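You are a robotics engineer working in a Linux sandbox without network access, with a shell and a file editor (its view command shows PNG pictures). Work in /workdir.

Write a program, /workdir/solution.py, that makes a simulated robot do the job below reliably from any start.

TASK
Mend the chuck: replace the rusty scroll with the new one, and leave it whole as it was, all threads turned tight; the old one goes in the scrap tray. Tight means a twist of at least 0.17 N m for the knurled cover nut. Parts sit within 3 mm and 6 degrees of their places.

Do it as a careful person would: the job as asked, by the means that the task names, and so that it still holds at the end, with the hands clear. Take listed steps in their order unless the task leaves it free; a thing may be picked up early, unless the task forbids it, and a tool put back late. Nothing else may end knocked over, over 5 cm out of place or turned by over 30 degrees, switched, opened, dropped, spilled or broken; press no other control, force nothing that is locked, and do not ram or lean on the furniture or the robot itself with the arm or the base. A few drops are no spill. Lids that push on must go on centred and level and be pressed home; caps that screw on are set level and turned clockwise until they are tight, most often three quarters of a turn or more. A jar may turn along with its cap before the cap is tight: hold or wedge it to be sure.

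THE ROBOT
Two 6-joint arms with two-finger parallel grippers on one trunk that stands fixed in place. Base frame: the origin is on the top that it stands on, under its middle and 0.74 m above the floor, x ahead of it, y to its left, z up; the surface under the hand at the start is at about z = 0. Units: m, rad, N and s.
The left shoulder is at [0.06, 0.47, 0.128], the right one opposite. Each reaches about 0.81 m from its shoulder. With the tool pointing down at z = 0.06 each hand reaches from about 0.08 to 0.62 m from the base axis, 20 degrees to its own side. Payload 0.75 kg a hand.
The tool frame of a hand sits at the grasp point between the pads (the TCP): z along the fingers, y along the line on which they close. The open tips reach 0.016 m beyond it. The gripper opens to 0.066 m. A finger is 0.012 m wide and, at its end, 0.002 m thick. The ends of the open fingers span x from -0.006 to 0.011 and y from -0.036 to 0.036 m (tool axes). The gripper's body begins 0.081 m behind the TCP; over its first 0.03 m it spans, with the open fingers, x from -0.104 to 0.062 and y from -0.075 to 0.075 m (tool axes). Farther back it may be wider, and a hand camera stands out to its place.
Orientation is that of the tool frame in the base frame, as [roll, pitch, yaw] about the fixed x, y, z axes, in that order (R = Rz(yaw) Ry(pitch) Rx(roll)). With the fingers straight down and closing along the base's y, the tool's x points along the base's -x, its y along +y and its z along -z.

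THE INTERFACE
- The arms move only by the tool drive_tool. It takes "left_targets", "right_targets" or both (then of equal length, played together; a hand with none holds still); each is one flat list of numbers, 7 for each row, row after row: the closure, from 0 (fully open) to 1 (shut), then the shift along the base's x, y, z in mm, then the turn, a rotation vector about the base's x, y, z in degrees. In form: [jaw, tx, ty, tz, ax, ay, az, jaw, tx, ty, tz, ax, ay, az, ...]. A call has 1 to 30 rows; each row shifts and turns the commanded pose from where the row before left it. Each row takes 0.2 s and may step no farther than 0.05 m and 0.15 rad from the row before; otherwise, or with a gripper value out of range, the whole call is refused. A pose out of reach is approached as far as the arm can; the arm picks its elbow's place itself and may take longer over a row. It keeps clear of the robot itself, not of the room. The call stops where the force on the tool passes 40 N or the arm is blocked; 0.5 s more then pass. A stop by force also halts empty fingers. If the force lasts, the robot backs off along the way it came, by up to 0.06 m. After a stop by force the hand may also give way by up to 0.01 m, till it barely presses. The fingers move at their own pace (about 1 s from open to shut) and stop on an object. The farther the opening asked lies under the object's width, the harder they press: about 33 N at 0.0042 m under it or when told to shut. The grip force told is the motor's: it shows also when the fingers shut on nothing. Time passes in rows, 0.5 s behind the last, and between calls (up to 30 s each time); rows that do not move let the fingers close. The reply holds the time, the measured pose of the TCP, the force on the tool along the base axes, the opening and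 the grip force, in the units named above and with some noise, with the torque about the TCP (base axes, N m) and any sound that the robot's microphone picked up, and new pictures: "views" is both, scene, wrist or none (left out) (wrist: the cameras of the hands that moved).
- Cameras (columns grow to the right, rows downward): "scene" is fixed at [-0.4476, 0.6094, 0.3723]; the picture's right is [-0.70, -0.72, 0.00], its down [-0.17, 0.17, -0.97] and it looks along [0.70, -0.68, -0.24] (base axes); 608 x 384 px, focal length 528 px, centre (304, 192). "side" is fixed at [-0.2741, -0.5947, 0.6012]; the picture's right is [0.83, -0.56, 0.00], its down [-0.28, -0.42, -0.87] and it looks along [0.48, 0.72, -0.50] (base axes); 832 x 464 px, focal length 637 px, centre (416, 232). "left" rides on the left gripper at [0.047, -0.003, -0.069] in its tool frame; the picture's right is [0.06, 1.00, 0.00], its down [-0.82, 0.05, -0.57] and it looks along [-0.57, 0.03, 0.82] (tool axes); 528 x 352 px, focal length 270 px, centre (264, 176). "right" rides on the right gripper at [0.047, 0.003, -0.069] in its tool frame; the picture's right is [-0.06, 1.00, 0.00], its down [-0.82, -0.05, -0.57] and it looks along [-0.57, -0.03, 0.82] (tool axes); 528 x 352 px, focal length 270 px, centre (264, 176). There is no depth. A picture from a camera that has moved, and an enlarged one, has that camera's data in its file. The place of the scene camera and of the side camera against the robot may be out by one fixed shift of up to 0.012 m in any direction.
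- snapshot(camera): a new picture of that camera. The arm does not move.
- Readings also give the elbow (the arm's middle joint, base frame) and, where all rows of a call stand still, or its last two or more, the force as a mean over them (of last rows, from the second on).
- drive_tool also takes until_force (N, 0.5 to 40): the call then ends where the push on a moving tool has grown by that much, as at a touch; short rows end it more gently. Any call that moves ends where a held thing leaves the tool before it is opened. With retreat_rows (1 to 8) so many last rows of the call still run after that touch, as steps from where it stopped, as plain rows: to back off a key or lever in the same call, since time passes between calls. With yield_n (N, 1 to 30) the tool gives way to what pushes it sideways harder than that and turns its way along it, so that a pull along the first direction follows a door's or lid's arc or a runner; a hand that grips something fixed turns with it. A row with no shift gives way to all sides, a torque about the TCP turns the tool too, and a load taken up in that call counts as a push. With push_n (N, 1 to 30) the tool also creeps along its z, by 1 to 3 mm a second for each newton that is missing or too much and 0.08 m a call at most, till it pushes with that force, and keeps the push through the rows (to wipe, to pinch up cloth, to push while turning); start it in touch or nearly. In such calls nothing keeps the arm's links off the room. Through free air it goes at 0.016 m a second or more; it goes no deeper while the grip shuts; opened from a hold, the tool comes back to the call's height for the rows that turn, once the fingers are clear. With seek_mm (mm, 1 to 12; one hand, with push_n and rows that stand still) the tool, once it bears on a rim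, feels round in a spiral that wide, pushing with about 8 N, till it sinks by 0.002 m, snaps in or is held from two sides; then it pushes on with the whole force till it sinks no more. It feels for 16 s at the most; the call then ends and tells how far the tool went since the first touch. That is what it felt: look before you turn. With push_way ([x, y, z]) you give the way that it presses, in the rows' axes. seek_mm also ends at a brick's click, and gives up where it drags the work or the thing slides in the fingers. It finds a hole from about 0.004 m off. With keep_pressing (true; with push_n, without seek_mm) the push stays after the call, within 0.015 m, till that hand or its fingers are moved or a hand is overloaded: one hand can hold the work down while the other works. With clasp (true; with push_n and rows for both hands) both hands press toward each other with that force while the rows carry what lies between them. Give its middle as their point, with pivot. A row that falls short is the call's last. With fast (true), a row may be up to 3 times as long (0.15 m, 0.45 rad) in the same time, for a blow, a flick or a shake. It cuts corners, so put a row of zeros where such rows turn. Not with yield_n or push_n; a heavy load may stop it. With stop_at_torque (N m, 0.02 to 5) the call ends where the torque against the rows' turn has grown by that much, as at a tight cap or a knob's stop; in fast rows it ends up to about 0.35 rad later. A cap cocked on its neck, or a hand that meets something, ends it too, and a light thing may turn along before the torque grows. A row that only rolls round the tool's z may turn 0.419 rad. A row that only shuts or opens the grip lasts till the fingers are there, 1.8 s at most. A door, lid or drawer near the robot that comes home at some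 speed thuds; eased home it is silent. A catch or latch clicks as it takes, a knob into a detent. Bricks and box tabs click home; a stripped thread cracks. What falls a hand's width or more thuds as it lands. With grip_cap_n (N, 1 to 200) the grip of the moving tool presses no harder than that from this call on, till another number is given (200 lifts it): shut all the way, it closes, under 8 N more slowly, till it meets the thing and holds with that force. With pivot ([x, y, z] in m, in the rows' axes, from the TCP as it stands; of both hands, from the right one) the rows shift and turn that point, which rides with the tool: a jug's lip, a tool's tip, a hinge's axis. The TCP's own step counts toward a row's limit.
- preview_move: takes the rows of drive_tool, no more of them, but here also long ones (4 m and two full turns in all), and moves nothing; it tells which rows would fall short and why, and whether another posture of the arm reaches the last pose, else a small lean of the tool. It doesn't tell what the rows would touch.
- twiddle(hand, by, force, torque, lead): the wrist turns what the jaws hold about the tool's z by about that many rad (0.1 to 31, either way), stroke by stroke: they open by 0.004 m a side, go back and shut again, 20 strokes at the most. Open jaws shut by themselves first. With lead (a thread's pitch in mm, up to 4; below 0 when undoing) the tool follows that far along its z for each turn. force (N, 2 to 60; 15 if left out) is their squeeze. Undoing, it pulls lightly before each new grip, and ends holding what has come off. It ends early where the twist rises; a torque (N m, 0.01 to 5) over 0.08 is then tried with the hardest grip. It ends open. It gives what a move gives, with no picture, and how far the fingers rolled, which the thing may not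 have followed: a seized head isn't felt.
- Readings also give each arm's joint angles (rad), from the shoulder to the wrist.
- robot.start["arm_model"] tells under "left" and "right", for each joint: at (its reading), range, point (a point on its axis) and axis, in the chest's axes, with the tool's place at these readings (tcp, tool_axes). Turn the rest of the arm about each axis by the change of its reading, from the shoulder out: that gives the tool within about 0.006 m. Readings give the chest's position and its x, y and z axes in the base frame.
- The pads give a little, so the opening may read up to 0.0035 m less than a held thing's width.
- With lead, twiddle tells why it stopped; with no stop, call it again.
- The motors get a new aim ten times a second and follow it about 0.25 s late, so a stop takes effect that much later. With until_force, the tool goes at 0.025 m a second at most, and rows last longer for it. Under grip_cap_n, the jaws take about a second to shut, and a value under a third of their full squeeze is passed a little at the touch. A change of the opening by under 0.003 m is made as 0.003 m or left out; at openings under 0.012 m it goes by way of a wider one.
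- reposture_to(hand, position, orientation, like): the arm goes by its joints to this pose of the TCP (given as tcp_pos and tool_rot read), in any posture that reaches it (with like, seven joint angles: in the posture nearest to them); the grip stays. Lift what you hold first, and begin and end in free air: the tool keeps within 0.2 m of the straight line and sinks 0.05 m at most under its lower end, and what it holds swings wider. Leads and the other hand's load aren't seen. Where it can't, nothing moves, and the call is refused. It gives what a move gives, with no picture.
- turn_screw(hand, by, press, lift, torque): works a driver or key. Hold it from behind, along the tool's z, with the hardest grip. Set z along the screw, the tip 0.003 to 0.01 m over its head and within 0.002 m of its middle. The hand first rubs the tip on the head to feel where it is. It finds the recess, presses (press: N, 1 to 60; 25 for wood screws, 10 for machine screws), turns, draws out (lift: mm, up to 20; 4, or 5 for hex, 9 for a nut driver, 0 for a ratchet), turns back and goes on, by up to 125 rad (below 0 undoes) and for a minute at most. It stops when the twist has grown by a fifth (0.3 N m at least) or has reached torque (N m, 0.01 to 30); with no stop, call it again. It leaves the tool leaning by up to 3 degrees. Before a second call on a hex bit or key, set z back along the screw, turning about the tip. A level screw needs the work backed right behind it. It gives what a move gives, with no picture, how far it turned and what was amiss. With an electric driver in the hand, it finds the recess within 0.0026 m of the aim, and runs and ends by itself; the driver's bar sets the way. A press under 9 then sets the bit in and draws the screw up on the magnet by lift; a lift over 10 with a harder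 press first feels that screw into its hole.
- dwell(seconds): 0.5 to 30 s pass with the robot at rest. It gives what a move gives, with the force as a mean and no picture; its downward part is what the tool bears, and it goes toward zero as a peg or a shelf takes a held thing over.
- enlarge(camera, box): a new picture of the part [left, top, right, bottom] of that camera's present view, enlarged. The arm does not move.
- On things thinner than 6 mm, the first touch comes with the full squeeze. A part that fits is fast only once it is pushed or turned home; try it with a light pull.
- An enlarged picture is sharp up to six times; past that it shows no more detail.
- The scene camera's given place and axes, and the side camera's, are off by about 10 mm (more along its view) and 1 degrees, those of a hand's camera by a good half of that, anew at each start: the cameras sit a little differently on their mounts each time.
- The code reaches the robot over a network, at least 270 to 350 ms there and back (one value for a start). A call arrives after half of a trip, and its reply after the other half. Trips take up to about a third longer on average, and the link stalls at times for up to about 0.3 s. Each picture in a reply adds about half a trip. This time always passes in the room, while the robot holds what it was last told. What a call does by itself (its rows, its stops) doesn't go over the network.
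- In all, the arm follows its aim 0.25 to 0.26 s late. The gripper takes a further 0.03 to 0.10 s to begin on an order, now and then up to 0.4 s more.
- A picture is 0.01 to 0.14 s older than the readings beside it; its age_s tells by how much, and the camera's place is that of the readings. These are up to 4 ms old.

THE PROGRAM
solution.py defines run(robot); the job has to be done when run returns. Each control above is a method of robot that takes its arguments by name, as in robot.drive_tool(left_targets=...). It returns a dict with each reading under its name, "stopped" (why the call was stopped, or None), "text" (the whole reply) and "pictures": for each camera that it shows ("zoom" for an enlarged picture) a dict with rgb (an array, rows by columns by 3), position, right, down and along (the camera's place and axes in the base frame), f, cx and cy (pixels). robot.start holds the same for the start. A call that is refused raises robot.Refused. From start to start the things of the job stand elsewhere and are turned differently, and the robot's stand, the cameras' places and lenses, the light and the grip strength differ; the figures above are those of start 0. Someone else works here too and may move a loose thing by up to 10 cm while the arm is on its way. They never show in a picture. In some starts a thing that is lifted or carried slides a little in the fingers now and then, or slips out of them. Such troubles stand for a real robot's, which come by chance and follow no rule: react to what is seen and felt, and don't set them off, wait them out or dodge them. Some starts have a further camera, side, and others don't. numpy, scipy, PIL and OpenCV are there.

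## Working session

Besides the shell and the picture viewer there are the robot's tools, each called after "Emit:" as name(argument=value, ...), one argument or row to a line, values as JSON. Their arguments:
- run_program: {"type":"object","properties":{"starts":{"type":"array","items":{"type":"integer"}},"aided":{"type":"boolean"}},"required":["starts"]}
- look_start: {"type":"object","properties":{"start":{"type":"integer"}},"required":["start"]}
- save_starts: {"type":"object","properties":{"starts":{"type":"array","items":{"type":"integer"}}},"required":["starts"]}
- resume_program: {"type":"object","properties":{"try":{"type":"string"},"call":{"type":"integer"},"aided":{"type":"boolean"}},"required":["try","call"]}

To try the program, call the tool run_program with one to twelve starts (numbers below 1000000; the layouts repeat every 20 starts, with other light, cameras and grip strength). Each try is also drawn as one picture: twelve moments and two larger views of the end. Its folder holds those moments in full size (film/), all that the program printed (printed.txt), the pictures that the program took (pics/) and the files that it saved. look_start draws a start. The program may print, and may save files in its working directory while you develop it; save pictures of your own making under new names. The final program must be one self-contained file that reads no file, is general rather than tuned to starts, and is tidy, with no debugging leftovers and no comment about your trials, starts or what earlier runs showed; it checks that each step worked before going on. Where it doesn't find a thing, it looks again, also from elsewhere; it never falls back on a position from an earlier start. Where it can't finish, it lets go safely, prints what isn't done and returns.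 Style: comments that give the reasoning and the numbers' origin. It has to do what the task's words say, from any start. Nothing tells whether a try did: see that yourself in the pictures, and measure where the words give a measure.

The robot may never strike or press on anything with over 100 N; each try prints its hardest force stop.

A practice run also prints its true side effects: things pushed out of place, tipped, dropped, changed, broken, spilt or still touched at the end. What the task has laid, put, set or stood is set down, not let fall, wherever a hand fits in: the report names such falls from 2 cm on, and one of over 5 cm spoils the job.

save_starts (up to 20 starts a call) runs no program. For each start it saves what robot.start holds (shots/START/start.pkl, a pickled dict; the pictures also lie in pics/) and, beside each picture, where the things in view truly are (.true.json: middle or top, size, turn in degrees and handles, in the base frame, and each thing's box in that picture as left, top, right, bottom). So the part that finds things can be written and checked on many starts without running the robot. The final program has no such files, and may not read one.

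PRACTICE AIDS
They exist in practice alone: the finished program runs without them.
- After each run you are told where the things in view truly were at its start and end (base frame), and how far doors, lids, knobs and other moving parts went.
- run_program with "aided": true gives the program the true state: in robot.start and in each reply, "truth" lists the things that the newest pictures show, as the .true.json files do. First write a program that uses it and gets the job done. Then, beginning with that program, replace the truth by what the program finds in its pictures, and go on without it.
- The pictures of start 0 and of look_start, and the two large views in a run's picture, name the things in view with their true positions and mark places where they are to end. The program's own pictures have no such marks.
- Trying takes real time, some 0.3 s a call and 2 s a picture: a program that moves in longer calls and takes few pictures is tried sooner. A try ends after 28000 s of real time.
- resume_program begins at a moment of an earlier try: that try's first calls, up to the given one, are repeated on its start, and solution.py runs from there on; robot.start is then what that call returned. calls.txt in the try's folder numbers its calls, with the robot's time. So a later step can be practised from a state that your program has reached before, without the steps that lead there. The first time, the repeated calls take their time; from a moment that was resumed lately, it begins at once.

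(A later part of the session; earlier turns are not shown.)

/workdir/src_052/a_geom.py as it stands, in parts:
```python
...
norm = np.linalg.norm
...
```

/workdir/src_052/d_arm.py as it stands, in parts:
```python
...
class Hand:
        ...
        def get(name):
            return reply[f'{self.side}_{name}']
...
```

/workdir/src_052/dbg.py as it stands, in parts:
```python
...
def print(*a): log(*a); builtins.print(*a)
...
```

Emit:
run_program(
  starts=[600,601,602,603,605,607,608,609,612,615,616,617],
)

```text
start 600: the program ran to its end; ended at 2037 s after 1238 calls; force stops 0; side effects: none; picture: runs/052_start600/film.png
truly, at the start (base frame, m): new scroll middle [0.262, -0.243, 0.016], turned 164.0 degrees; green back cover middle [0.17, 0.0, 0.1], turned -90.0 degrees; bevel pinion middle [0.226, 0.0, 0.077], turned 89.0 degrees; bevel pinion middle [0.142, 0.049, 0.077], turned -150.0 degrees; bevel pinion middle [0.142, -0.049, 0.077], turned 151.0 degrees; knurled cover nut middle [0.198, -0.048, 0.1], turned -90.0 degrees; knurled cover nut middle [0.198, 0.048, 0.1], turned -90.0 degrees; knurled cover nut middle [0.114, 0.0, 0.1], turned -90.0 degrees; scrap top [0.2, 0.28, 0.004], turned -90.0 degrees; leaflet middle [0.44, -0.061, 0.133], turned -91.0 degrees; scrap tray middle [0.2, 0.28, 0.016], turned -90.0 degrees
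truly, at the end (base frame, m): new scroll middle [0.17, 0.0, 0.071], turned -126.0 degrees; green back cover middle [0.17, 0.0, 0.1], turned -90.0 degrees; bevel pinion middle [0.227, 0.001, 0.077], turned -90.0 degrees; bevel pinion middle [0.142, 0.05, 0.077], turned -151.0 degrees; bevel pinion middle [0.142, -0.049, 0.077], turned 150.0 degrees; knurled cover nut middle [0.198, -0.048, 0.1], turned 6.0 degrees; knurled cover nut middle [0.198, 0.048, 0.1], turned -119.0 degrees; knurled cover nut middle [0.115, 0.0, 0.1], turned 136.0 degrees; rusty scroll middle [0.198, 0.276, 0.02], turned -70.0 degrees; scrap top [0.2, 0.28, 0.004], turned -90.0 degrees; scrap tray middle [0.2, 0.28, 0.016], turned -90.0 degrees; box of nitrile gloves middle [0.53, 0.48, 0.033], turned -85.0 degrees; lid middle [0.55, -0.56, 0.153], turned -90.0 degrees; leaflet middle [0.44, -0.061, 0.133], turned -91.0 degrees; penetrating oil can middle [0.55, -0.56, 0.081], turned -90.0 degrees
The chuck is whole again with the new scroll, and the rusty one is in the scrap tray.

start 601: the program ran to its end; ended at 2000 s after 1230 calls; force stops 0; side effects: none; picture: runs/052_start601/film.png
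truly, at the start (base frame, m): new scroll middle [0.203, -0.231, 0.016], turned -36.0 degrees; green back cover middle [0.17, 0.0, 0.1], turned -90.0 degrees; bevel pinion middle [0.226, 0.0, 0.077], turned 89.0 degrees; bevel pinion middle [0.142, 0.049, 0.077], turned -150.0 degrees; bevel pinion middle [0.142, -0.049, 0.077], turned 151.0 degrees; knurled cover nut middle [0.198, -0.048, 0.1], turned -90.0 degrees; knurled cover nut middle [0.198, 0.048, 0.1], turned -90.0 degrees; knurled cover nut middle [0.114, 0.0, 0.1], turned -90.0 degrees; scrap top [0.2, 0.28, 0.004], turned -90.0 degrees; leaflet middle [0.476, 0.022, 0.133], turned -77.0 degrees; scrap tray middle [0.2, 0.28, 0.016], turned -90.0 degrees
truly, at the end (base frame, m): new scroll middle [0.17, 0.0, 0.071], turned 22.0 degrees; green back cover middle [0.171, 0.0, 0.1], turned -90.0 degrees; bevel pinion middle [0.227, 0.001, 0.077], turned 90.0 degrees; bevel pinion middle [0.142, 0.05, 0.077], turned 29.0 degrees; bevel pinion middle [0.142, -0.049, 0.077], turned 150.0 degrees; knurled cover nut middle [0.198, -0.048, 0.1], turned 161.0 degrees; knurled cover nut middle [0.198, 0.048, 0.1], turned -68.0 degrees; knurled cover nut middle [0.114, 0.0, 0.1], turned -171.0 degrees; rusty scroll middle [0.198, 0.278, 0.02], turned -66.0 degrees; scrap top [0.2, 0.28, 0.004], turned -90.0 degrees; scrap tray middle [0.2, 0.28, 0.016], turned -90.0 degrees; lid middle [0.55, -0.56, 0.153], turned -90.0 degrees; box of nitrile gloves middle [0.53, 0.48, 0.033], turned -85.0 degrees; penetrating oil can middle [0.55, -0.56, 0.081], turned -90.0 degrees
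The chuck is whole again with the new scroll, and the rusty one is in the scrap tray.

start 602: the program ran to its end; ended at 2083 s after 1243 calls; force stops 0; side effects: none; picture: runs/052_start602/film.png
truly, at the start (base frame, m): new scroll middle [0.183, -0.228, 0.016], turned 120.0 degrees; green back cover middle [0.17, 0.0, 0.1], turned -90.0 degrees; bevel pinion middle [0.226, 0.0, 0.077], turned 89.0 degrees; bevel pinion middle [0.142, 0.049, 0.077], turned -150.0 degrees; bevel pinion middle [0.142, -0.049, 0.077], turned 151.0 degrees; knurled cover nut middle [0.198, -0.048, 0.1], turned -90.0 degrees; knurled cover nut middle [0.198, 0.048, 0.1], turned -90.0 degrees; knurled cover nut middle [0.114, 0.0, 0.1], turned -90.0 degrees; scrap top [0.2, 0.28, 0.004], turned -90.0 degrees; leaflet middle [0.413, -0.043, 0.133], turned -98.0 degrees; scrap tray middle [0.2, 0.28, 0.016], turned -90.0 degrees; box of nitrile gloves middle [0.53, 0.48, 0.033], turned -85.0 degrees
truly, at the end (base frame, m): new scroll middle [0.17, 0.0, 0.071], turned 174.0 degrees; green back cover middle [0.17, 0.0, 0.1], turned -89.0 degrees; bevel pinion middle [0.227, 0.001, 0.077], turned 91.0 degrees; bevel pinion middle [0.142, 0.05, 0.077], turned -150.0 degrees; bevel pinion middle [0.141, -0.049, 0.077], turned -30.0 degrees; knurled cover nut middle [0.198, -0.048, 0.1], turned 137.0 degrees; knurled cover nut middle [0.198, 0.048, 0.1], turned 131.0 degrees; knurled cover nut middle [0.114, 0.0, 0.1], turned 147.0 degrees; rusty scroll middle [0.199, 0.281, 0.02], turned -70.0 degrees; scrap top [0.2, 0.28, 0.004], turned -90.0 degrees; scrap tray middle [0.2, 0.28, 0.016], turned -90.0 degrees; lid middle [0.55, -0.56, 0.153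], turned -90.0 degrees; box of nitrile gloves middle [0.53, 0.48, 0.033], turned -85.0 degrees; penetrating oil can middle [0.55, -0.56, 0.081], turned -90.0 degrees; leaflet middle [0.413, -0.043, 0.133], turned -98.0 degrees
The chuck is whole again with the new scroll, and the rusty one is in the scrap tray.

start 603: the program ran to its end; ended at 1981 s after 1197 calls; force stops 0; side effects: none; picture: runs/052_start603/film.png
truly, at the start (base frame, m): new scroll middle [0.22, -0.183, 0.016], turned -11.0 degrees; green back cover middle [0.17, 0.0, 0.1], turned -90.0 degrees; bevel pinion middle [0.226, 0.0, 0.077], turned 89.0 degrees; bevel pinion middle [0.142, 0.049, 0.077], turned -150.0 degrees; bevel pinion middle [0.142, -0.049, 0.077], turned 151.0 degrees; knurled cover nut middle [0.198, -0.048, 0.1], turned -90.0 degrees; knurled cover nut middle [0.198, 0.048, 0.1], turned -90.0 degrees; knurled cover nut middle [0.114, 0.0, 0.1], turned -90.0 degrees; scrap top [0.2, 0.28, 0.004], turned -90.0 degrees; leaflet middle [0.428, 0.113, 0.133], turned -96.0 degrees; scrap tray middle [0.2, 0.28, 0.016], turned -90.0 degrees
truly, at the end (base frame, m): new scroll middle [0.17, 0.0, 0.071], turned 2.0 degrees; green back cover middle [0.17, -0.001, 0.1], turned -90.0 degrees; bevel pinion middle [0.227, -0.001, 0.077], turned 90.0 degrees; bevel pinion middle [0.142, 0.05, 0.077], turned -150.0 degrees; bevel pinion middle [0.141, -0.049, 0.077], turned 150.0 degrees; knurled cover nut middle [0.198, -0.048, 0.1], turned 136.0 degrees; knurled cover nut middle [0.198, 0.048, 0.1], turned 140.0 degrees; knurled cover nut middle [0.114, 0.0, 0.1], turned 169.0 degrees; rusty scroll middle [0.2, 0.286, 0.02], turned -67.0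 degrees; scrap top [0.2, 0.28, 0.004], turned -90.0 degrees; scrap tray middle [0.2, 0.28, 0.016], turned -90.0 degrees; leaflet middle [0.428, 0.113, 0.133], turned -96.0 degrees; lid middle [0.55, -0.56, 0.153], turned -90.0 degrees; box of nitrile gloves middle [0.53, 0.48, 0.033], turned -85.0 degrees; penetrating oil can middle [0.55, -0.56, 0.081], turned -90.0 degrees
The chuck is whole again with the new scroll, and the rusty one is in the scrap tray.

start 605: the program ran to its end; ended at 1846 s after 1183 calls; force stops 0; side effects: none; picture: runs/052_start605/film.png
truly, at the start (base frame, m): new scroll middle [0.256, -0.43, 0.016], turned -180.0 degrees; green back cover middle [0.17, -0.1, 0.1], turned -90.0 degrees; bevel pinion middle [0.226, -0.1, 0.077], turned 89.0 degrees; bevel pinion middle [0.142, -0.051, 0.077], turned -150.0 degrees; bevel pinion middle [0.142, -0.149, 0.077], turned 151.0 degrees; knurled cover nut middle [0.198, -0.148, 0.1], turned -90.0 degrees; knurled cover nut middle [0.198, -0.052, 0.1], turned -90.0 degrees; knurled cover nut middle [0.115, -0.1, 0.1], turned -90.0 degrees; scrap top [0.2, 0.18, 0.004], turned -90.0 degrees; leaflet middle [0.449, -0.125, 0.133], turned -87.0 degrees; box of nitrile gloves middle [0.53, 0.38, 0.033], turned -85.0 degrees; scrap tray middle [0.2, 0.18, 0.016], turned -90.0 degrees
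truly, at the end (base frame, m): new scroll middle [0.17, -0.1, 0.071], turned -17.0 degrees; green back cover middle [0.171, -0.1, 0.1], turned -90.0 degrees; bevel pinion middle [0.227, -0.1, 0.077], turned 90.0 degrees; bevel pinion middle [0.142, -0.05, 0.077], turned -151.0 degrees; bevel pinion middle [0.142, -0.149, 0.077], turned 150.0 degrees; knurled cover nut middle [0.198, -0.148, 0.1], turned 139.0 degrees; knurled cover nut middle [0.198, -0.052, 0.1], turned 171.0 degrees; knurled cover nut middle [0.115, -0.1, 0.1], turned -139.0 degrees; rusty scroll middle [0.199, 0.177, 0.02], turned -75.0 degrees; scrap top [0.201, 0.177, 0.004], turned -90.0 degrees; scrap tray middle [0.201, 0.177, 0.016], turned -90.0 degrees; leaflet middle [0.449, -0.125, 0.133], turned -87.0 degrees; box of nitrile gloves middle [0.53, 0.38, 0.033], turned -85.0 degrees; lid middle [0.55, -0.66, 0.153], turned -90.0 degrees
The chuck is whole again with the new scroll, and the rusty one is in the scrap tray.

start 607: the program ran to its end; ended at 1982 s after 1217 calls; force stops 0; side effects: none; picture: runs/052_start607/film.png
truly, at the start (base frame, m): new scroll middle [0.143, -0.202, 0.016], turned 15.0 degrees; green back cover middle [0.17, 0.0, 0.1], turned -90.0 degrees; bevel pinion middle [0.226, 0.0, 0.077], turned 89.0 degrees; bevel pinion middle [0.142, 0.049, 0.077], turned -150.0 degrees; bevel pinion middle [0.142, -0.049, 0.077], turned 151.0 degrees; knurled cover nut middle [0.198, -0.048, 0.1], turned -90.0 degrees; knurled cover nut middle [0.198, 0.048, 0.1], turned -90.0 degrees; knurled cover nut middle [0.114, 0.0, 0.1], turned -90.0 degrees; scrap top [0.2, 0.28, 0.004], turned -90.0 degrees; leaflet middle [0.42, -0.051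, 0.133], turned -93.0 degrees; scrap tray middle [0.2, 0.28, 0.016], turned -90.0 degrees; box of nitrile gloves middle [0.53, 0.48, 0.033], turned -85.0 degrees
truly, at the end (base frame, m): new scroll middle [0.17, 0.0, 0.071], turned 82.0 degrees; green back cover middle [0.169, 0.0, 0.1], turned -90.0 degrees; bevel pinion middle [0.227, 0.0, 0.077], turned 91.0 degrees; bevel pinion middle [0.142, 0.049, 0.077], turned 30.0 degrees; bevel pinion middle [0.141, -0.049, 0.077], turned 149.0 degrees; knurled cover nut middle [0.198, -0.048, 0.1], turned 140.0 degrees; knurled cover nut middle [0.198, 0.048, 0.1], turned -167.0 degrees; knurled cover nut middle [0.114, 0.0, 0.1], turned 121.0 degrees; rusty scroll middle [0.202, 0.286, 0.02], turned -68.0 degrees; scrap top [0.2, 0.28, 0.004], turned -90.0 degrees; scrap tray middle [0.2, 0.28, 0.016], turned -90.0 degrees; lid middle [0.55, -0.56, 0.153], turned -90.0 degrees; box of nitrile gloves middle [0.53, 0.48, 0.033], turned -85.0 degrees; penetrating oil can middle [0.55, -0.56, 0.081], turned -90.0 degrees; leaflet middle [0.42, -0.051, 0.133], turned -93.0 degrees
The chuck is whole again with the new scroll, and the rusty one is in the scrap tray.

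start 608: the program ran to its end; ended at 1951 s after 1226 calls; force stops 0; side effects: none; picture: runs/052_start608/film.png
truly, at the start (base frame, m): new scroll middle [0.258, -0.315, 0.016], turned -37.0 degrees; green back cover middle [0.17, -0.05, 0.1], turned -90.0 degrees; bevel pinion middle [0.226, -0.05, 0.077], turned 89.0 degrees; bevel pinion middle [0.142, -0.001, 0.077], turned -150.0 degrees; bevel pinion middle [0.142, -0.099, 0.077], turned 151.0 degrees; knurled cover nut middle [0.198, -0.098, 0.1], turned -90.0 degrees; knurled cover nut middle [0.198, -0.002, 0.1], turned -90.0 degrees; knurled cover nut middle [0.114, -0.05, 0.1], turned -90.0 degrees; scrap top [0.2, 0.23, 0.004], turned -90.0 degrees; leaflet middle [0.46, 0.001, 0.133], turned -82.0 degrees; scrap tray middle [0.2, 0.23, 0.016], turned -90.0 degrees; lid middle [0.55, -0.61, 0.153], turned -90.0 degrees; penetrating oil can middle [0.55, -0.61, 0.081], turned -90.0 degrees
truly, at the end (base frame, m): new scroll middle [0.17, -0.05, 0.071], turned 21.0 degrees; green back cover middle [0.17, -0.049, 0.1], turned -90.0 degrees; bevel pinion middle [0.227, -0.049, 0.077], turned 90.0 degrees; bevel pinion middle [0.142, -0.001, 0.077], turned -151.0 degrees; bevel pinion middle [0.142, -0.099, 0.077], turned 150.0 degrees; knurled cover nut middle [0.198, -0.098, 0.1], turned -5.0 degrees; knurled cover nut middle [0.198, -0.002, 0.1], turned 35.0 degrees; knurled cover nut middle [0.114, -0.05, 0.1], turned -127.0 degrees; rusty scroll middle [0.199, 0.232, 0.02], turned -68.0 degrees; scrap top [0.2, 0.23, 0.004], turned -90.0 degrees; scrap tray middle [0.2, 0.23, 0.016], turned -90.0 degrees; box of nitrile gloves middle [0.53, 0.43, 0.033],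 turned -85.0 degrees; lid middle [0.55, -0.61, 0.153], turned -90.0 degrees
The second nut slipped out of the fingers; looking for it.
The chuck is whole again with the new scroll, and the rusty one is in the scrap tray.

start 609: the program ran to its end; ended at 1860 s after 1208 calls; force stops 0; side effects: none; picture: runs/052_start609/film.png
truly, at the start (base frame, m): new scroll middle [0.18, -0.218, 0.016], turned -102.0 degrees; green back cover middle [0.17, 0.0, 0.1], turned -90.0 degrees; bevel pinion middle [0.226, 0.0, 0.077], turned 89.0 degrees; bevel pinion middle [0.142, 0.049, 0.077], turned -150.0 degrees; bevel pinion middle [0.142, -0.049, 0.077], turned 151.0 degrees; knurled cover nut middle [0.198, -0.048, 0.1], turned -90.0 degrees; knurled cover nut middle [0.198, 0.048, 0.1], turned -90.0 degrees; knurled cover nut middle [0.114, 0.0, 0.1], turned -90.0 degrees; scrap top [0.2, 0.28, 0.004], turned -90.0 degrees; leaflet middle [0.447, 0.054, 0.133], turned -79.0 degrees; scrap tray middle [0.2, 0.28, 0.016], turned -90.0 degrees; box of nitrile gloves middle [0.53, 0.48, 0.033], turned -85.0 degrees
truly, at the end (base frame, m): new scroll middle [0.17, 0.0, 0.071], turned -50.0 degrees; green back cover middle [0.17, 0.001, 0.1], turned -90.0 degrees; bevel pinion middle [0.226, 0.001, 0.077], turned 90.0 degrees; bevel pinion middle [0.142, 0.05, 0.077], turned -150.0 degrees; bevel pinion middle [0.142, -0.049, 0.077], turned 150.0 degrees; knurled cover nut middle [0.198, -0.048, 0.1], turned 138.0 degrees; knurled cover nut middle [0.198, 0.048, 0.1], turned -64.0 degrees; knurled cover nut middle [0.114, 0.0, 0.1], turned -111.0 degrees; rusty scroll middle [0.196, 0.282, 0.02], turned -65.0 degrees; scrap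 top [0.2, 0.28, 0.004], turned -90.0 degrees; scrap tray middle [0.2, 0.28, 0.016], turned -90.0 degrees; lid middle [0.55, -0.56, 0.153], turned -90.0 degrees; box of nitrile gloves middle [0.53, 0.48, 0.033], turned -85.0 degrees; penetrating oil can middle [0.55, -0.56, 0.081], turned -90.0 degrees; leaflet middle [0.447, 0.054, 0.133], turned -79.0 degrees
The chuck is whole again with the new scroll, and the rusty one is in the scrap tray.

start 612: the program ran to its end; ended at 2006 s after 1206 calls; force stops 0; side effects: none; picture: runs/052_start612/film.png
truly, at the start (base frame, m): new scroll middle [0.16, -0.34, 0.016], turned 170.0 degrees; green back cover middle [0.12, -0.1, 0.1], turned -90.0 degrees; bevel pinion middle [0.176, -0.1, 0.077], turned 89.0 degrees; bevel pinion middle [0.092, -0.051, 0.077], turned -150.0 degrees; bevel pinion middle [0.092, -0.149, 0.077], turned 151.0 degrees; knurled cover nut middle [0.148, -0.148, 0.1], turned -90.0 degrees; knurled cover nut middle [0.148, -0.052, 0.1], turned -90.0 degrees; knurled cover nut middle [0.065, -0.1, 0.1], turned -90.0 degrees; scrap top [0.15, 0.18, 0.004], turned -90.0 degrees; leaflet middle [0.351, -0.187, 0.133], turned -95.0 degrees; box of nitrile gloves middle [0.48, 0.38, 0.033], turned -85.0 degrees; lid middle [0.5, -0.66, 0.153], turned -90.0 degrees; penetrating oil can middle [0.5, -0.66, 0.081], turned -90.0 degrees
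truly, at the end (base frame, m): new scroll middle [0.12, -0.1, 0.071], turned -161.0 degrees; green back cover middle [0.12, -0.1, 0.1], turned -89.0 degrees; bevel pinion middle [0.177, -0.099, 0.077], turned 90.0 degrees; bevel pinion middle [0.092, -0.051, 0.077], turned -150.0 degrees; bevel pinion middle [0.092, -0.149, 0.077], turned -30.0 degrees; knurled cover nut middle [0.148, -0.148, 0.1], turned 112.0 degrees; knurled cover nut middle [0.148, -0.052, 0.1], turned -115.0 degrees; knurled cover nut middle [0.065, -0.1, 0.1], turned 72.0 degrees; rusty scroll middle [0.151, 0.182, 0.02], turned -82.0 degrees; scrap top [0.15, 0.18, 0.004], turned -90.0 degrees; leaflet middle [0.351, -0.187, 0.133], turned -95.0 degrees; box of nitrile gloves middle [0.48, 0.38, 0.033], turned -85.0 degrees; scrap tray middle [0.15, 0.18, 0.016], turned -90.0 degrees; lid middle [0.5, -0.66, 0.153], turned -90.0 degrees; penetrating oil can middle [0.5, -0.66, 0.081], turned -90.0 degrees
The new scroll slipped out of the fingers; looking for it.
The chuck is whole again with the new scroll, and the rusty one is in the scrap tray.

start 615: the program ran to its end; ended at 1868 s after 1153 calls; force stops 0; side effects: none; picture: runs/052_start615/film.png
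truly, at the start (base frame, m): new scroll middle [0.244, -0.27, 0.016], turned 144.0 degrees; green back cover middle [0.17, -0.1, 0.1], turned -90.0 degrees; bevel pinion middle [0.226, -0.1, 0.077], turned 89.0 degrees; bevel pinion middle [0.142, -0.051, 0.077], turned -150.0 degrees; bevel pinion middle [0.142, -0.149, 0.077], turned 151.0 degrees; knurled cover nut middle [0.198, -0.148, 0.1], turned -90.0 degrees; knurled cover nut middle [0.198, -0.052, 0.1], turned -90.0 degrees; knurled cover nut middle [0.114, -0.1, 0.1], turned -90.0 degrees; scrap top [0.2, 0.18, 0.004], turned -90.0 degrees; leaflet middle [0.434, -0.15, 0.133], turned -89.0 degrees; box of nitrile gloves middle [0.53, 0.38, 0.033], turned -85.0 degrees; scrap tray middle [0.2, 0.18, 0.016], turned -90.0 degrees; lid middle [0.55, -0.66, 0.153], turned -90.0 degrees
truly, at the end (base frame, m): new scroll middle [0.17, -0.1, 0.071], turned 110.0 degrees; green back cover middle [0.171, -0.1, 0.1], turned -90.0 degrees; bevel pinion middle [0.227, -0.101, 0.077], turned 90.0 degrees; bevel pinion middle [0.142, -0.05, 0.077], turned 29.0 degrees; bevel pinion middle [0.142, -0.149, 0.077], turned 150.0 degrees; knurled cover nut middle [0.198, -0.148, 0.1], turned 107.0 degrees; knurled cover nut middle [0.198, -0.052, 0.1], turned 175.0 degrees; knurled cover nut middle [0.114, -0.1, 0.1], turned 55.0 degrees; rusty scroll middle [0.199, 0.182, 0.02], turned -77.0 degrees; scrap top [0.2, 0.179, 0.004], turned -90.0 degrees; leaflet middle [0.434, -0.15, 0.133], turned -89.0 degrees; scrap tray middle [0.2, 0.179, 0.016], turned -90.0 degrees; box of nitrile gloves middle [0.53, 0.38, 0.033], turned -85.0 degrees; lid middle [0.55, -0.66, 0.153], turned -90.0 degrees
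The third nut slipped out of the fingers; looking for it.
The chuck is whole again with the new scroll, and the rusty one is in the scrap tray.

start 616: the program ran to its end; ended at 2081 s after 1214 calls; force stops 0; side effects: none; picture: runs/052_start616/film.png
truly, at the start (base frame, m): new scroll middle [0.223, -0.261, 0.016], turned -87.0 degrees; green back cover middle [0.17, -0.05, 0.1], turned -90.0 degrees; bevel pinion middle [0.226, -0.05, 0.077], turned 89.0 degrees; bevel pinion middle [0.142, -0.001, 0.077], turned -150.0 degrees; bevel pinion middle [0.142, -0.099, 0.077], turned 151.0 degrees; knurled cover nut middle [0.198, -0.098, 0.1], turned -90.0 degrees; knurled cover nut middle [0.198, -0.002, 0.1], turned -90.0 degrees; knurled cover nut middle [0.115, -0.05, 0.1], turned -90.0 degrees; scrap top [0.2, 0.23, 0.004], turned -90.0 degrees; leaflet middle [0.439, -0.027, 0.133], turned -102.0 degrees; scrap tray middle [0.2, 0.23, 0.016], turned -90.0 degrees
truly, at the end (base frame, m): new scroll middle [0.17, -0.05, 0.071], turned -64.0 degrees; green back cover middle [0.17, -0.05, 0.1], turned -90.0 degrees; bevel pinion middle [0.227, -0.049, 0.077], turned 91.0 degrees; bevel pinion middle [0.141, -0.001, 0.077], turned -150.0 degrees; bevel pinion middle [0.141, -0.099, 0.077], turned -30.0 degrees; knurled cover nut middle [0.198, -0.098, 0.1], turned 80.0 degrees; knurled cover nut middle [0.198, -0.002, 0.1], turned -93.0 degrees; knurled cover nut middle [0.115, -0.05, 0.1], turned 52.0 degrees; rusty scroll middle [0.199, 0.231, 0.02], turned -71.0 degrees; scrap top [0.2, 0.23, 0.004], turned -90.0 degrees; scrap tray middle [0.2, 0.23, 0.016], turned -90.0 degrees; box of nitrile gloves middle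 [0.53, 0.43, 0.033], turned -85.0 degrees; lid middle [0.55, -0.61, 0.153], turned -90.0 degrees; penetrating oil can middle [0.55, -0.61, 0.081], turned -90.0 degrees; leaflet middle [0.439, -0.027, 0.133], turned -102.0 degrees
The chuck is whole again with the new scroll, and the rusty one is in the scrap tray.

start 617: the program ran to its end; ended at 1913 s after 1184 calls; force stops 0; side effects: none; picture: runs/052_start617/film.png
truly, at the start (base frame, m): new scroll middle [0.094, -0.259, 0.016], turned 82.0 degrees; green back cover middle [0.17, -0.1, 0.1], turned -90.0 degrees; bevel pinion middle [0.226, -0.1, 0.077], turned 89.0 degrees; bevel pinion middle [0.142, -0.051, 0.077], turned -150.0 degrees; bevel pinion middle [0.142, -0.149, 0.077], turned 151.0 degrees; knurled cover nut middle [0.198, -0.148, 0.1], turned -90.0 degrees; knurled cover nut middle [0.198, -0.052, 0.1], turned -90.0 degrees; knurled cover nut middle [0.114, -0.1, 0.1], turned -90.0 degrees; scrap top [0.2, 0.18, 0.004], turned -90.0 degrees; lid middle [0.55, -0.66, 0.153], turned -90.0 degrees; box of nitrile gloves middle [0.53, 0.38, 0.033], turned -85.0 degrees; penetrating oil can middle [0.55, -0.66, 0.081], turned -90.0 degrees; leaflet middle [0.447, -0.114, 0.133], turned -93.0 degrees; scrap tray middle [0.2, 0.18, 0.016], turned -90.0 degrees
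truly, at the end (base frame, m): new scroll middle [0.17, -0.1, 0.071], turned -25.0 degrees; green back cover middle [0.17, -0.099, 0.1], turned -90.0 degrees; bevel pinion middle [0.227, -0.1, 0.077], turned -89.0 degrees; bevel pinion middle [0.142, -0.05, 0.077], turned -151.0 degrees; bevel pinion middle [0.141, -0.149, 0.077], turned 150.0 degrees; knurled cover nut middle [0.198, -0.148, 0.1], turned 135.0 degrees; knurled cover nut middle [0.198, -0.052, 0.1], turned 172.0 degrees; knurled cover nut middle [0.114, -0.1, 0.1], turned 139.0 degrees; rusty scroll middle [0.2, 0.181, 0.02], turned -70.0 degrees; scrap top [0.2, 0.18, 0.004], turned -90.0 degrees; scrap tray middle [0.2, 0.18, 0.016], turned -90.0 degrees; leaflet middle [0.447, -0.114, 0.133], turned -93.0 degrees; box of nitrile gloves middle [0.53, 0.38, 0.033], turned -85.0 degrees; lid middle [0.55, -0.66, 0.153], turned -90.0 degrees
The chuck is whole again with the new scroll, and the rusty one is in the scrap tray.
```

View /workdir/runs/052_start612/film.png

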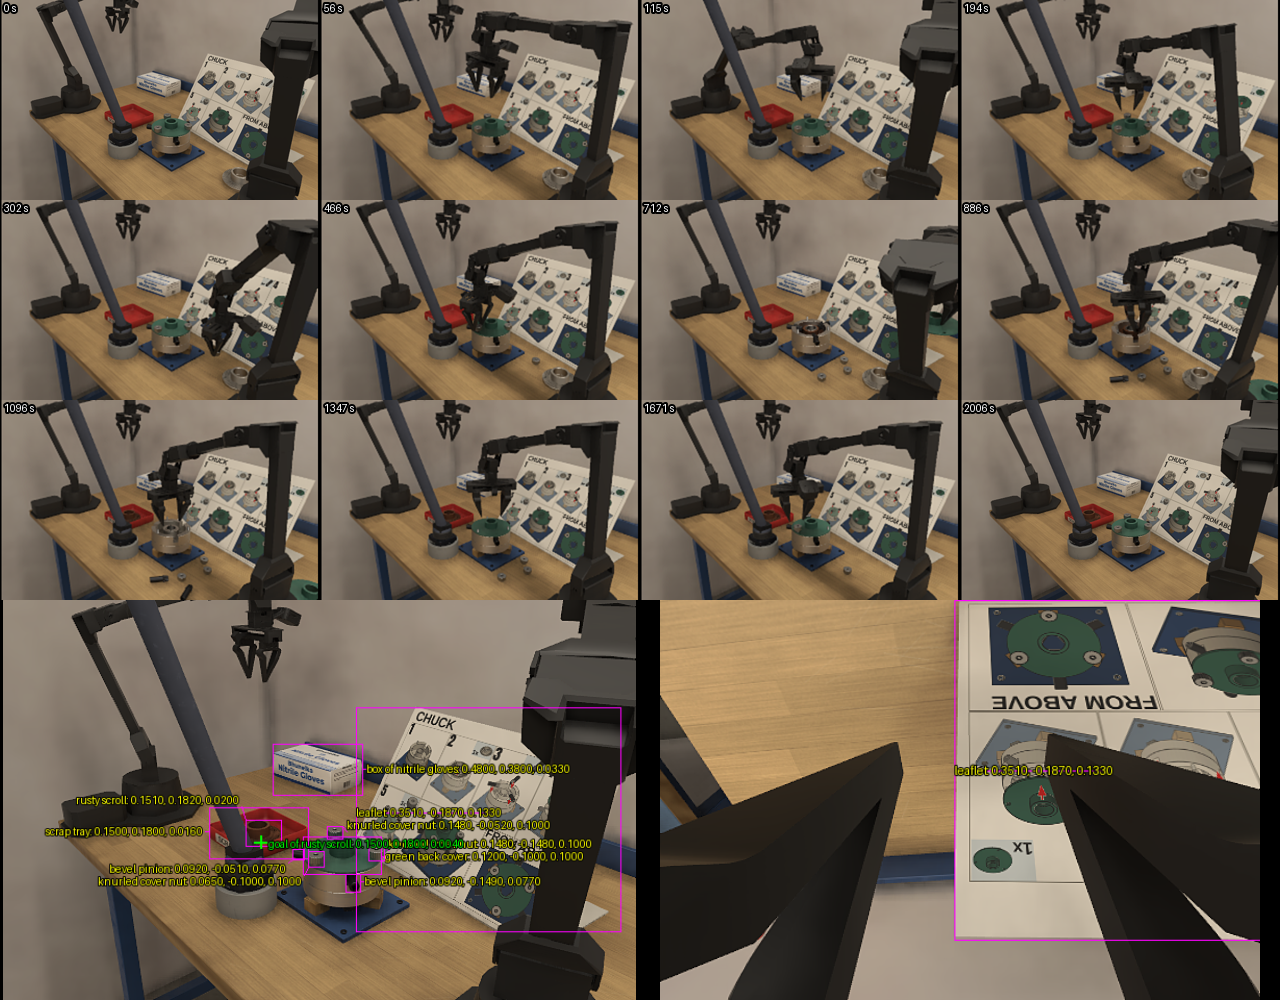

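```bash
cd /workdir && tail -8 runs/052_start615/calls.txt; cat > solution.py <<'E'
import numpy as np
from scipy.spatial.transform import Rotation
def run(robot):
    r=robot.start; z=Rotation.from_euler('xyz',r['right_tool_rot']).as_matrix()[:,2]; p=np.array(r['right_tcp_pos'])
    def yaw(r):
        t=[t for t in r.get('truth',[]) if 'nut' in t['name'] and 'centre' in t]
        return min(t,key=lambda t:np.linalg.norm(np.array(t['centre'])-p))['yaw'] if t else None
    print('grip',r['right_gripper_force'],'Tz',r['right_torque'][2])
    for i in range(26):
        r=robot.drive_tool(right_targets=[1.0,0,0,0,*(-z*(1.0 if i<20 else 6.0)).tolist()],views='wrist')
        print(i,r['right_joint angles'][6],r['right_torque'][2],yaw(r),end=' | ')
E
```

```text
1146 1857.2 s drive_tool
1147 1858.2 s drive_tool
1148 1859.2 s drive_tool
1149 1860.7 s drive_tool
1150 1861.9 s drive_tool
1151 1862.2 s snapshot
1152 1866.5 s drive_tool
1153 1868.2 s drive_tool
```

Emit:
resume_program(
  try="052_start615",
  call=1148,
  aided=true,
)

```text
start 615: the program ran to its end; ended at 1890 s after 26 calls; force stops 0; side effects: sc nut0 is still touched; picture: runs/053_start615/film.png
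truly, at the start (base frame, m): new scroll middle [0.244, -0.27, 0.016], turned 144.0 degrees; green back cover middle [0.17, -0.1, 0.1], turned -90.0 degrees; bevel pinion middle [0.226, -0.1, 0.077], turned 89.0 degrees; bevel pinion middle [0.142, -0.051, 0.077], turned -150.0 degrees; bevel pinion middle [0.142, -0.149, 0.077], turned 151.0 degrees; knurled cover nut middle [0.198, -0.148, 0.1], turned -90.0 degrees; knurled cover nut middle [0.198, -0.052, 0.1], turned -90.0 degrees; knurled cover nut middle [0.114, -0.1, 0.1], turned -90.0 degrees; scrap top [0.2, 0.18, 0.004], turned -90.0 degrees; leaflet middle [0.434, -0.15, 0.133], turned -89.0 degrees; box of nitrile gloves middle [0.53, 0.38, 0.033], turned -85.0 degrees; scrap tray middle [0.2, 0.18, 0.016], turned -90.0 degrees; lid middle [0.55, -0.66, 0.153], turned -90.0 degrees
truly, at the end (base frame, m): new scroll middle [0.17, -0.1, 0.071], turned 110.0 degrees; green back cover middle [0.171, -0.1, 0.1], turned -90.0 degrees; bevel pinion middle [0.227, -0.101, 0.077], turned 90.0 degrees; bevel pinion middle [0.142, -0.05, 0.077], turned 29.0 degrees; bevel pinion middle [0.142, -0.149, 0.077], turned 150.0 degrees; knurled cover nut middle [0.198, -0.148, 0.1], turned 151.0 degrees; knurled cover nut middle [0.198, -0.052, 0.1], turned 175.0 degrees; knurled cover nut middle [0.114, -0.1, 0.1], turned 55.0 degrees; rusty scroll middle [0.199, 0.182, 0.02], turned -77.0 degrees; scrap top [0.2, 0.179, 0.004], turned -90.0 degrees; leaflet middle [0.434, -0.15, 0.133], turned -89.0 degrees; scrap tray middle [0.2, 0.179, 0.016], turned -90.0 degrees; box of nitrile gloves middle [0.53, 0.38, 0.033], turned -85.0 degrees
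grip 33.0 Tz 0.34
0 0.445 0.13 107.0 | 1 0.443 -0.21 107.0 | 2 0.426 -0.3 107.0 | 3 0.405 -0.26 108.0 | 4 0.384 -0.32 108.0 | 5 0.372 -0.28 108.0 | 6 0.351 -0.26 108.0 | 7 0.332 -0.33 109.0 | 8 0.319 -0.31 109.0 | 9 0.304 -0.27 109.0 | 10 0.278 -0.21 109.0 | 11 0.271 -0.3 109.0 | 12 0.248 -0.26 110.0 | 13 0.227 -0.33 110.0 | 14 0.208 -0.34 110.0 | 15 0.195 -0.28 111.0 | 16 0.176 -0.35 111.0 | 17 0.155 -0.29 113.0 | 18 0.143 -0.33 113.0 | 19 0.122 -0.29 114.0 | 20 0.012 -0.19 121.0 | 21 -0.094 -0.11 127.0 | 22 -0.197 -0.11 133.0 | 23 -0.305 -0.06 139.0 | 24 -0.414 -0.06 145.0 | 25 -0.513 -0.13 151.0 |
```

```bash
cd /workdir && cp solution_052.py solution.py && md5sum solution.py
```

```text
5898478fa096dd546949e7d786327181  solution.py
```

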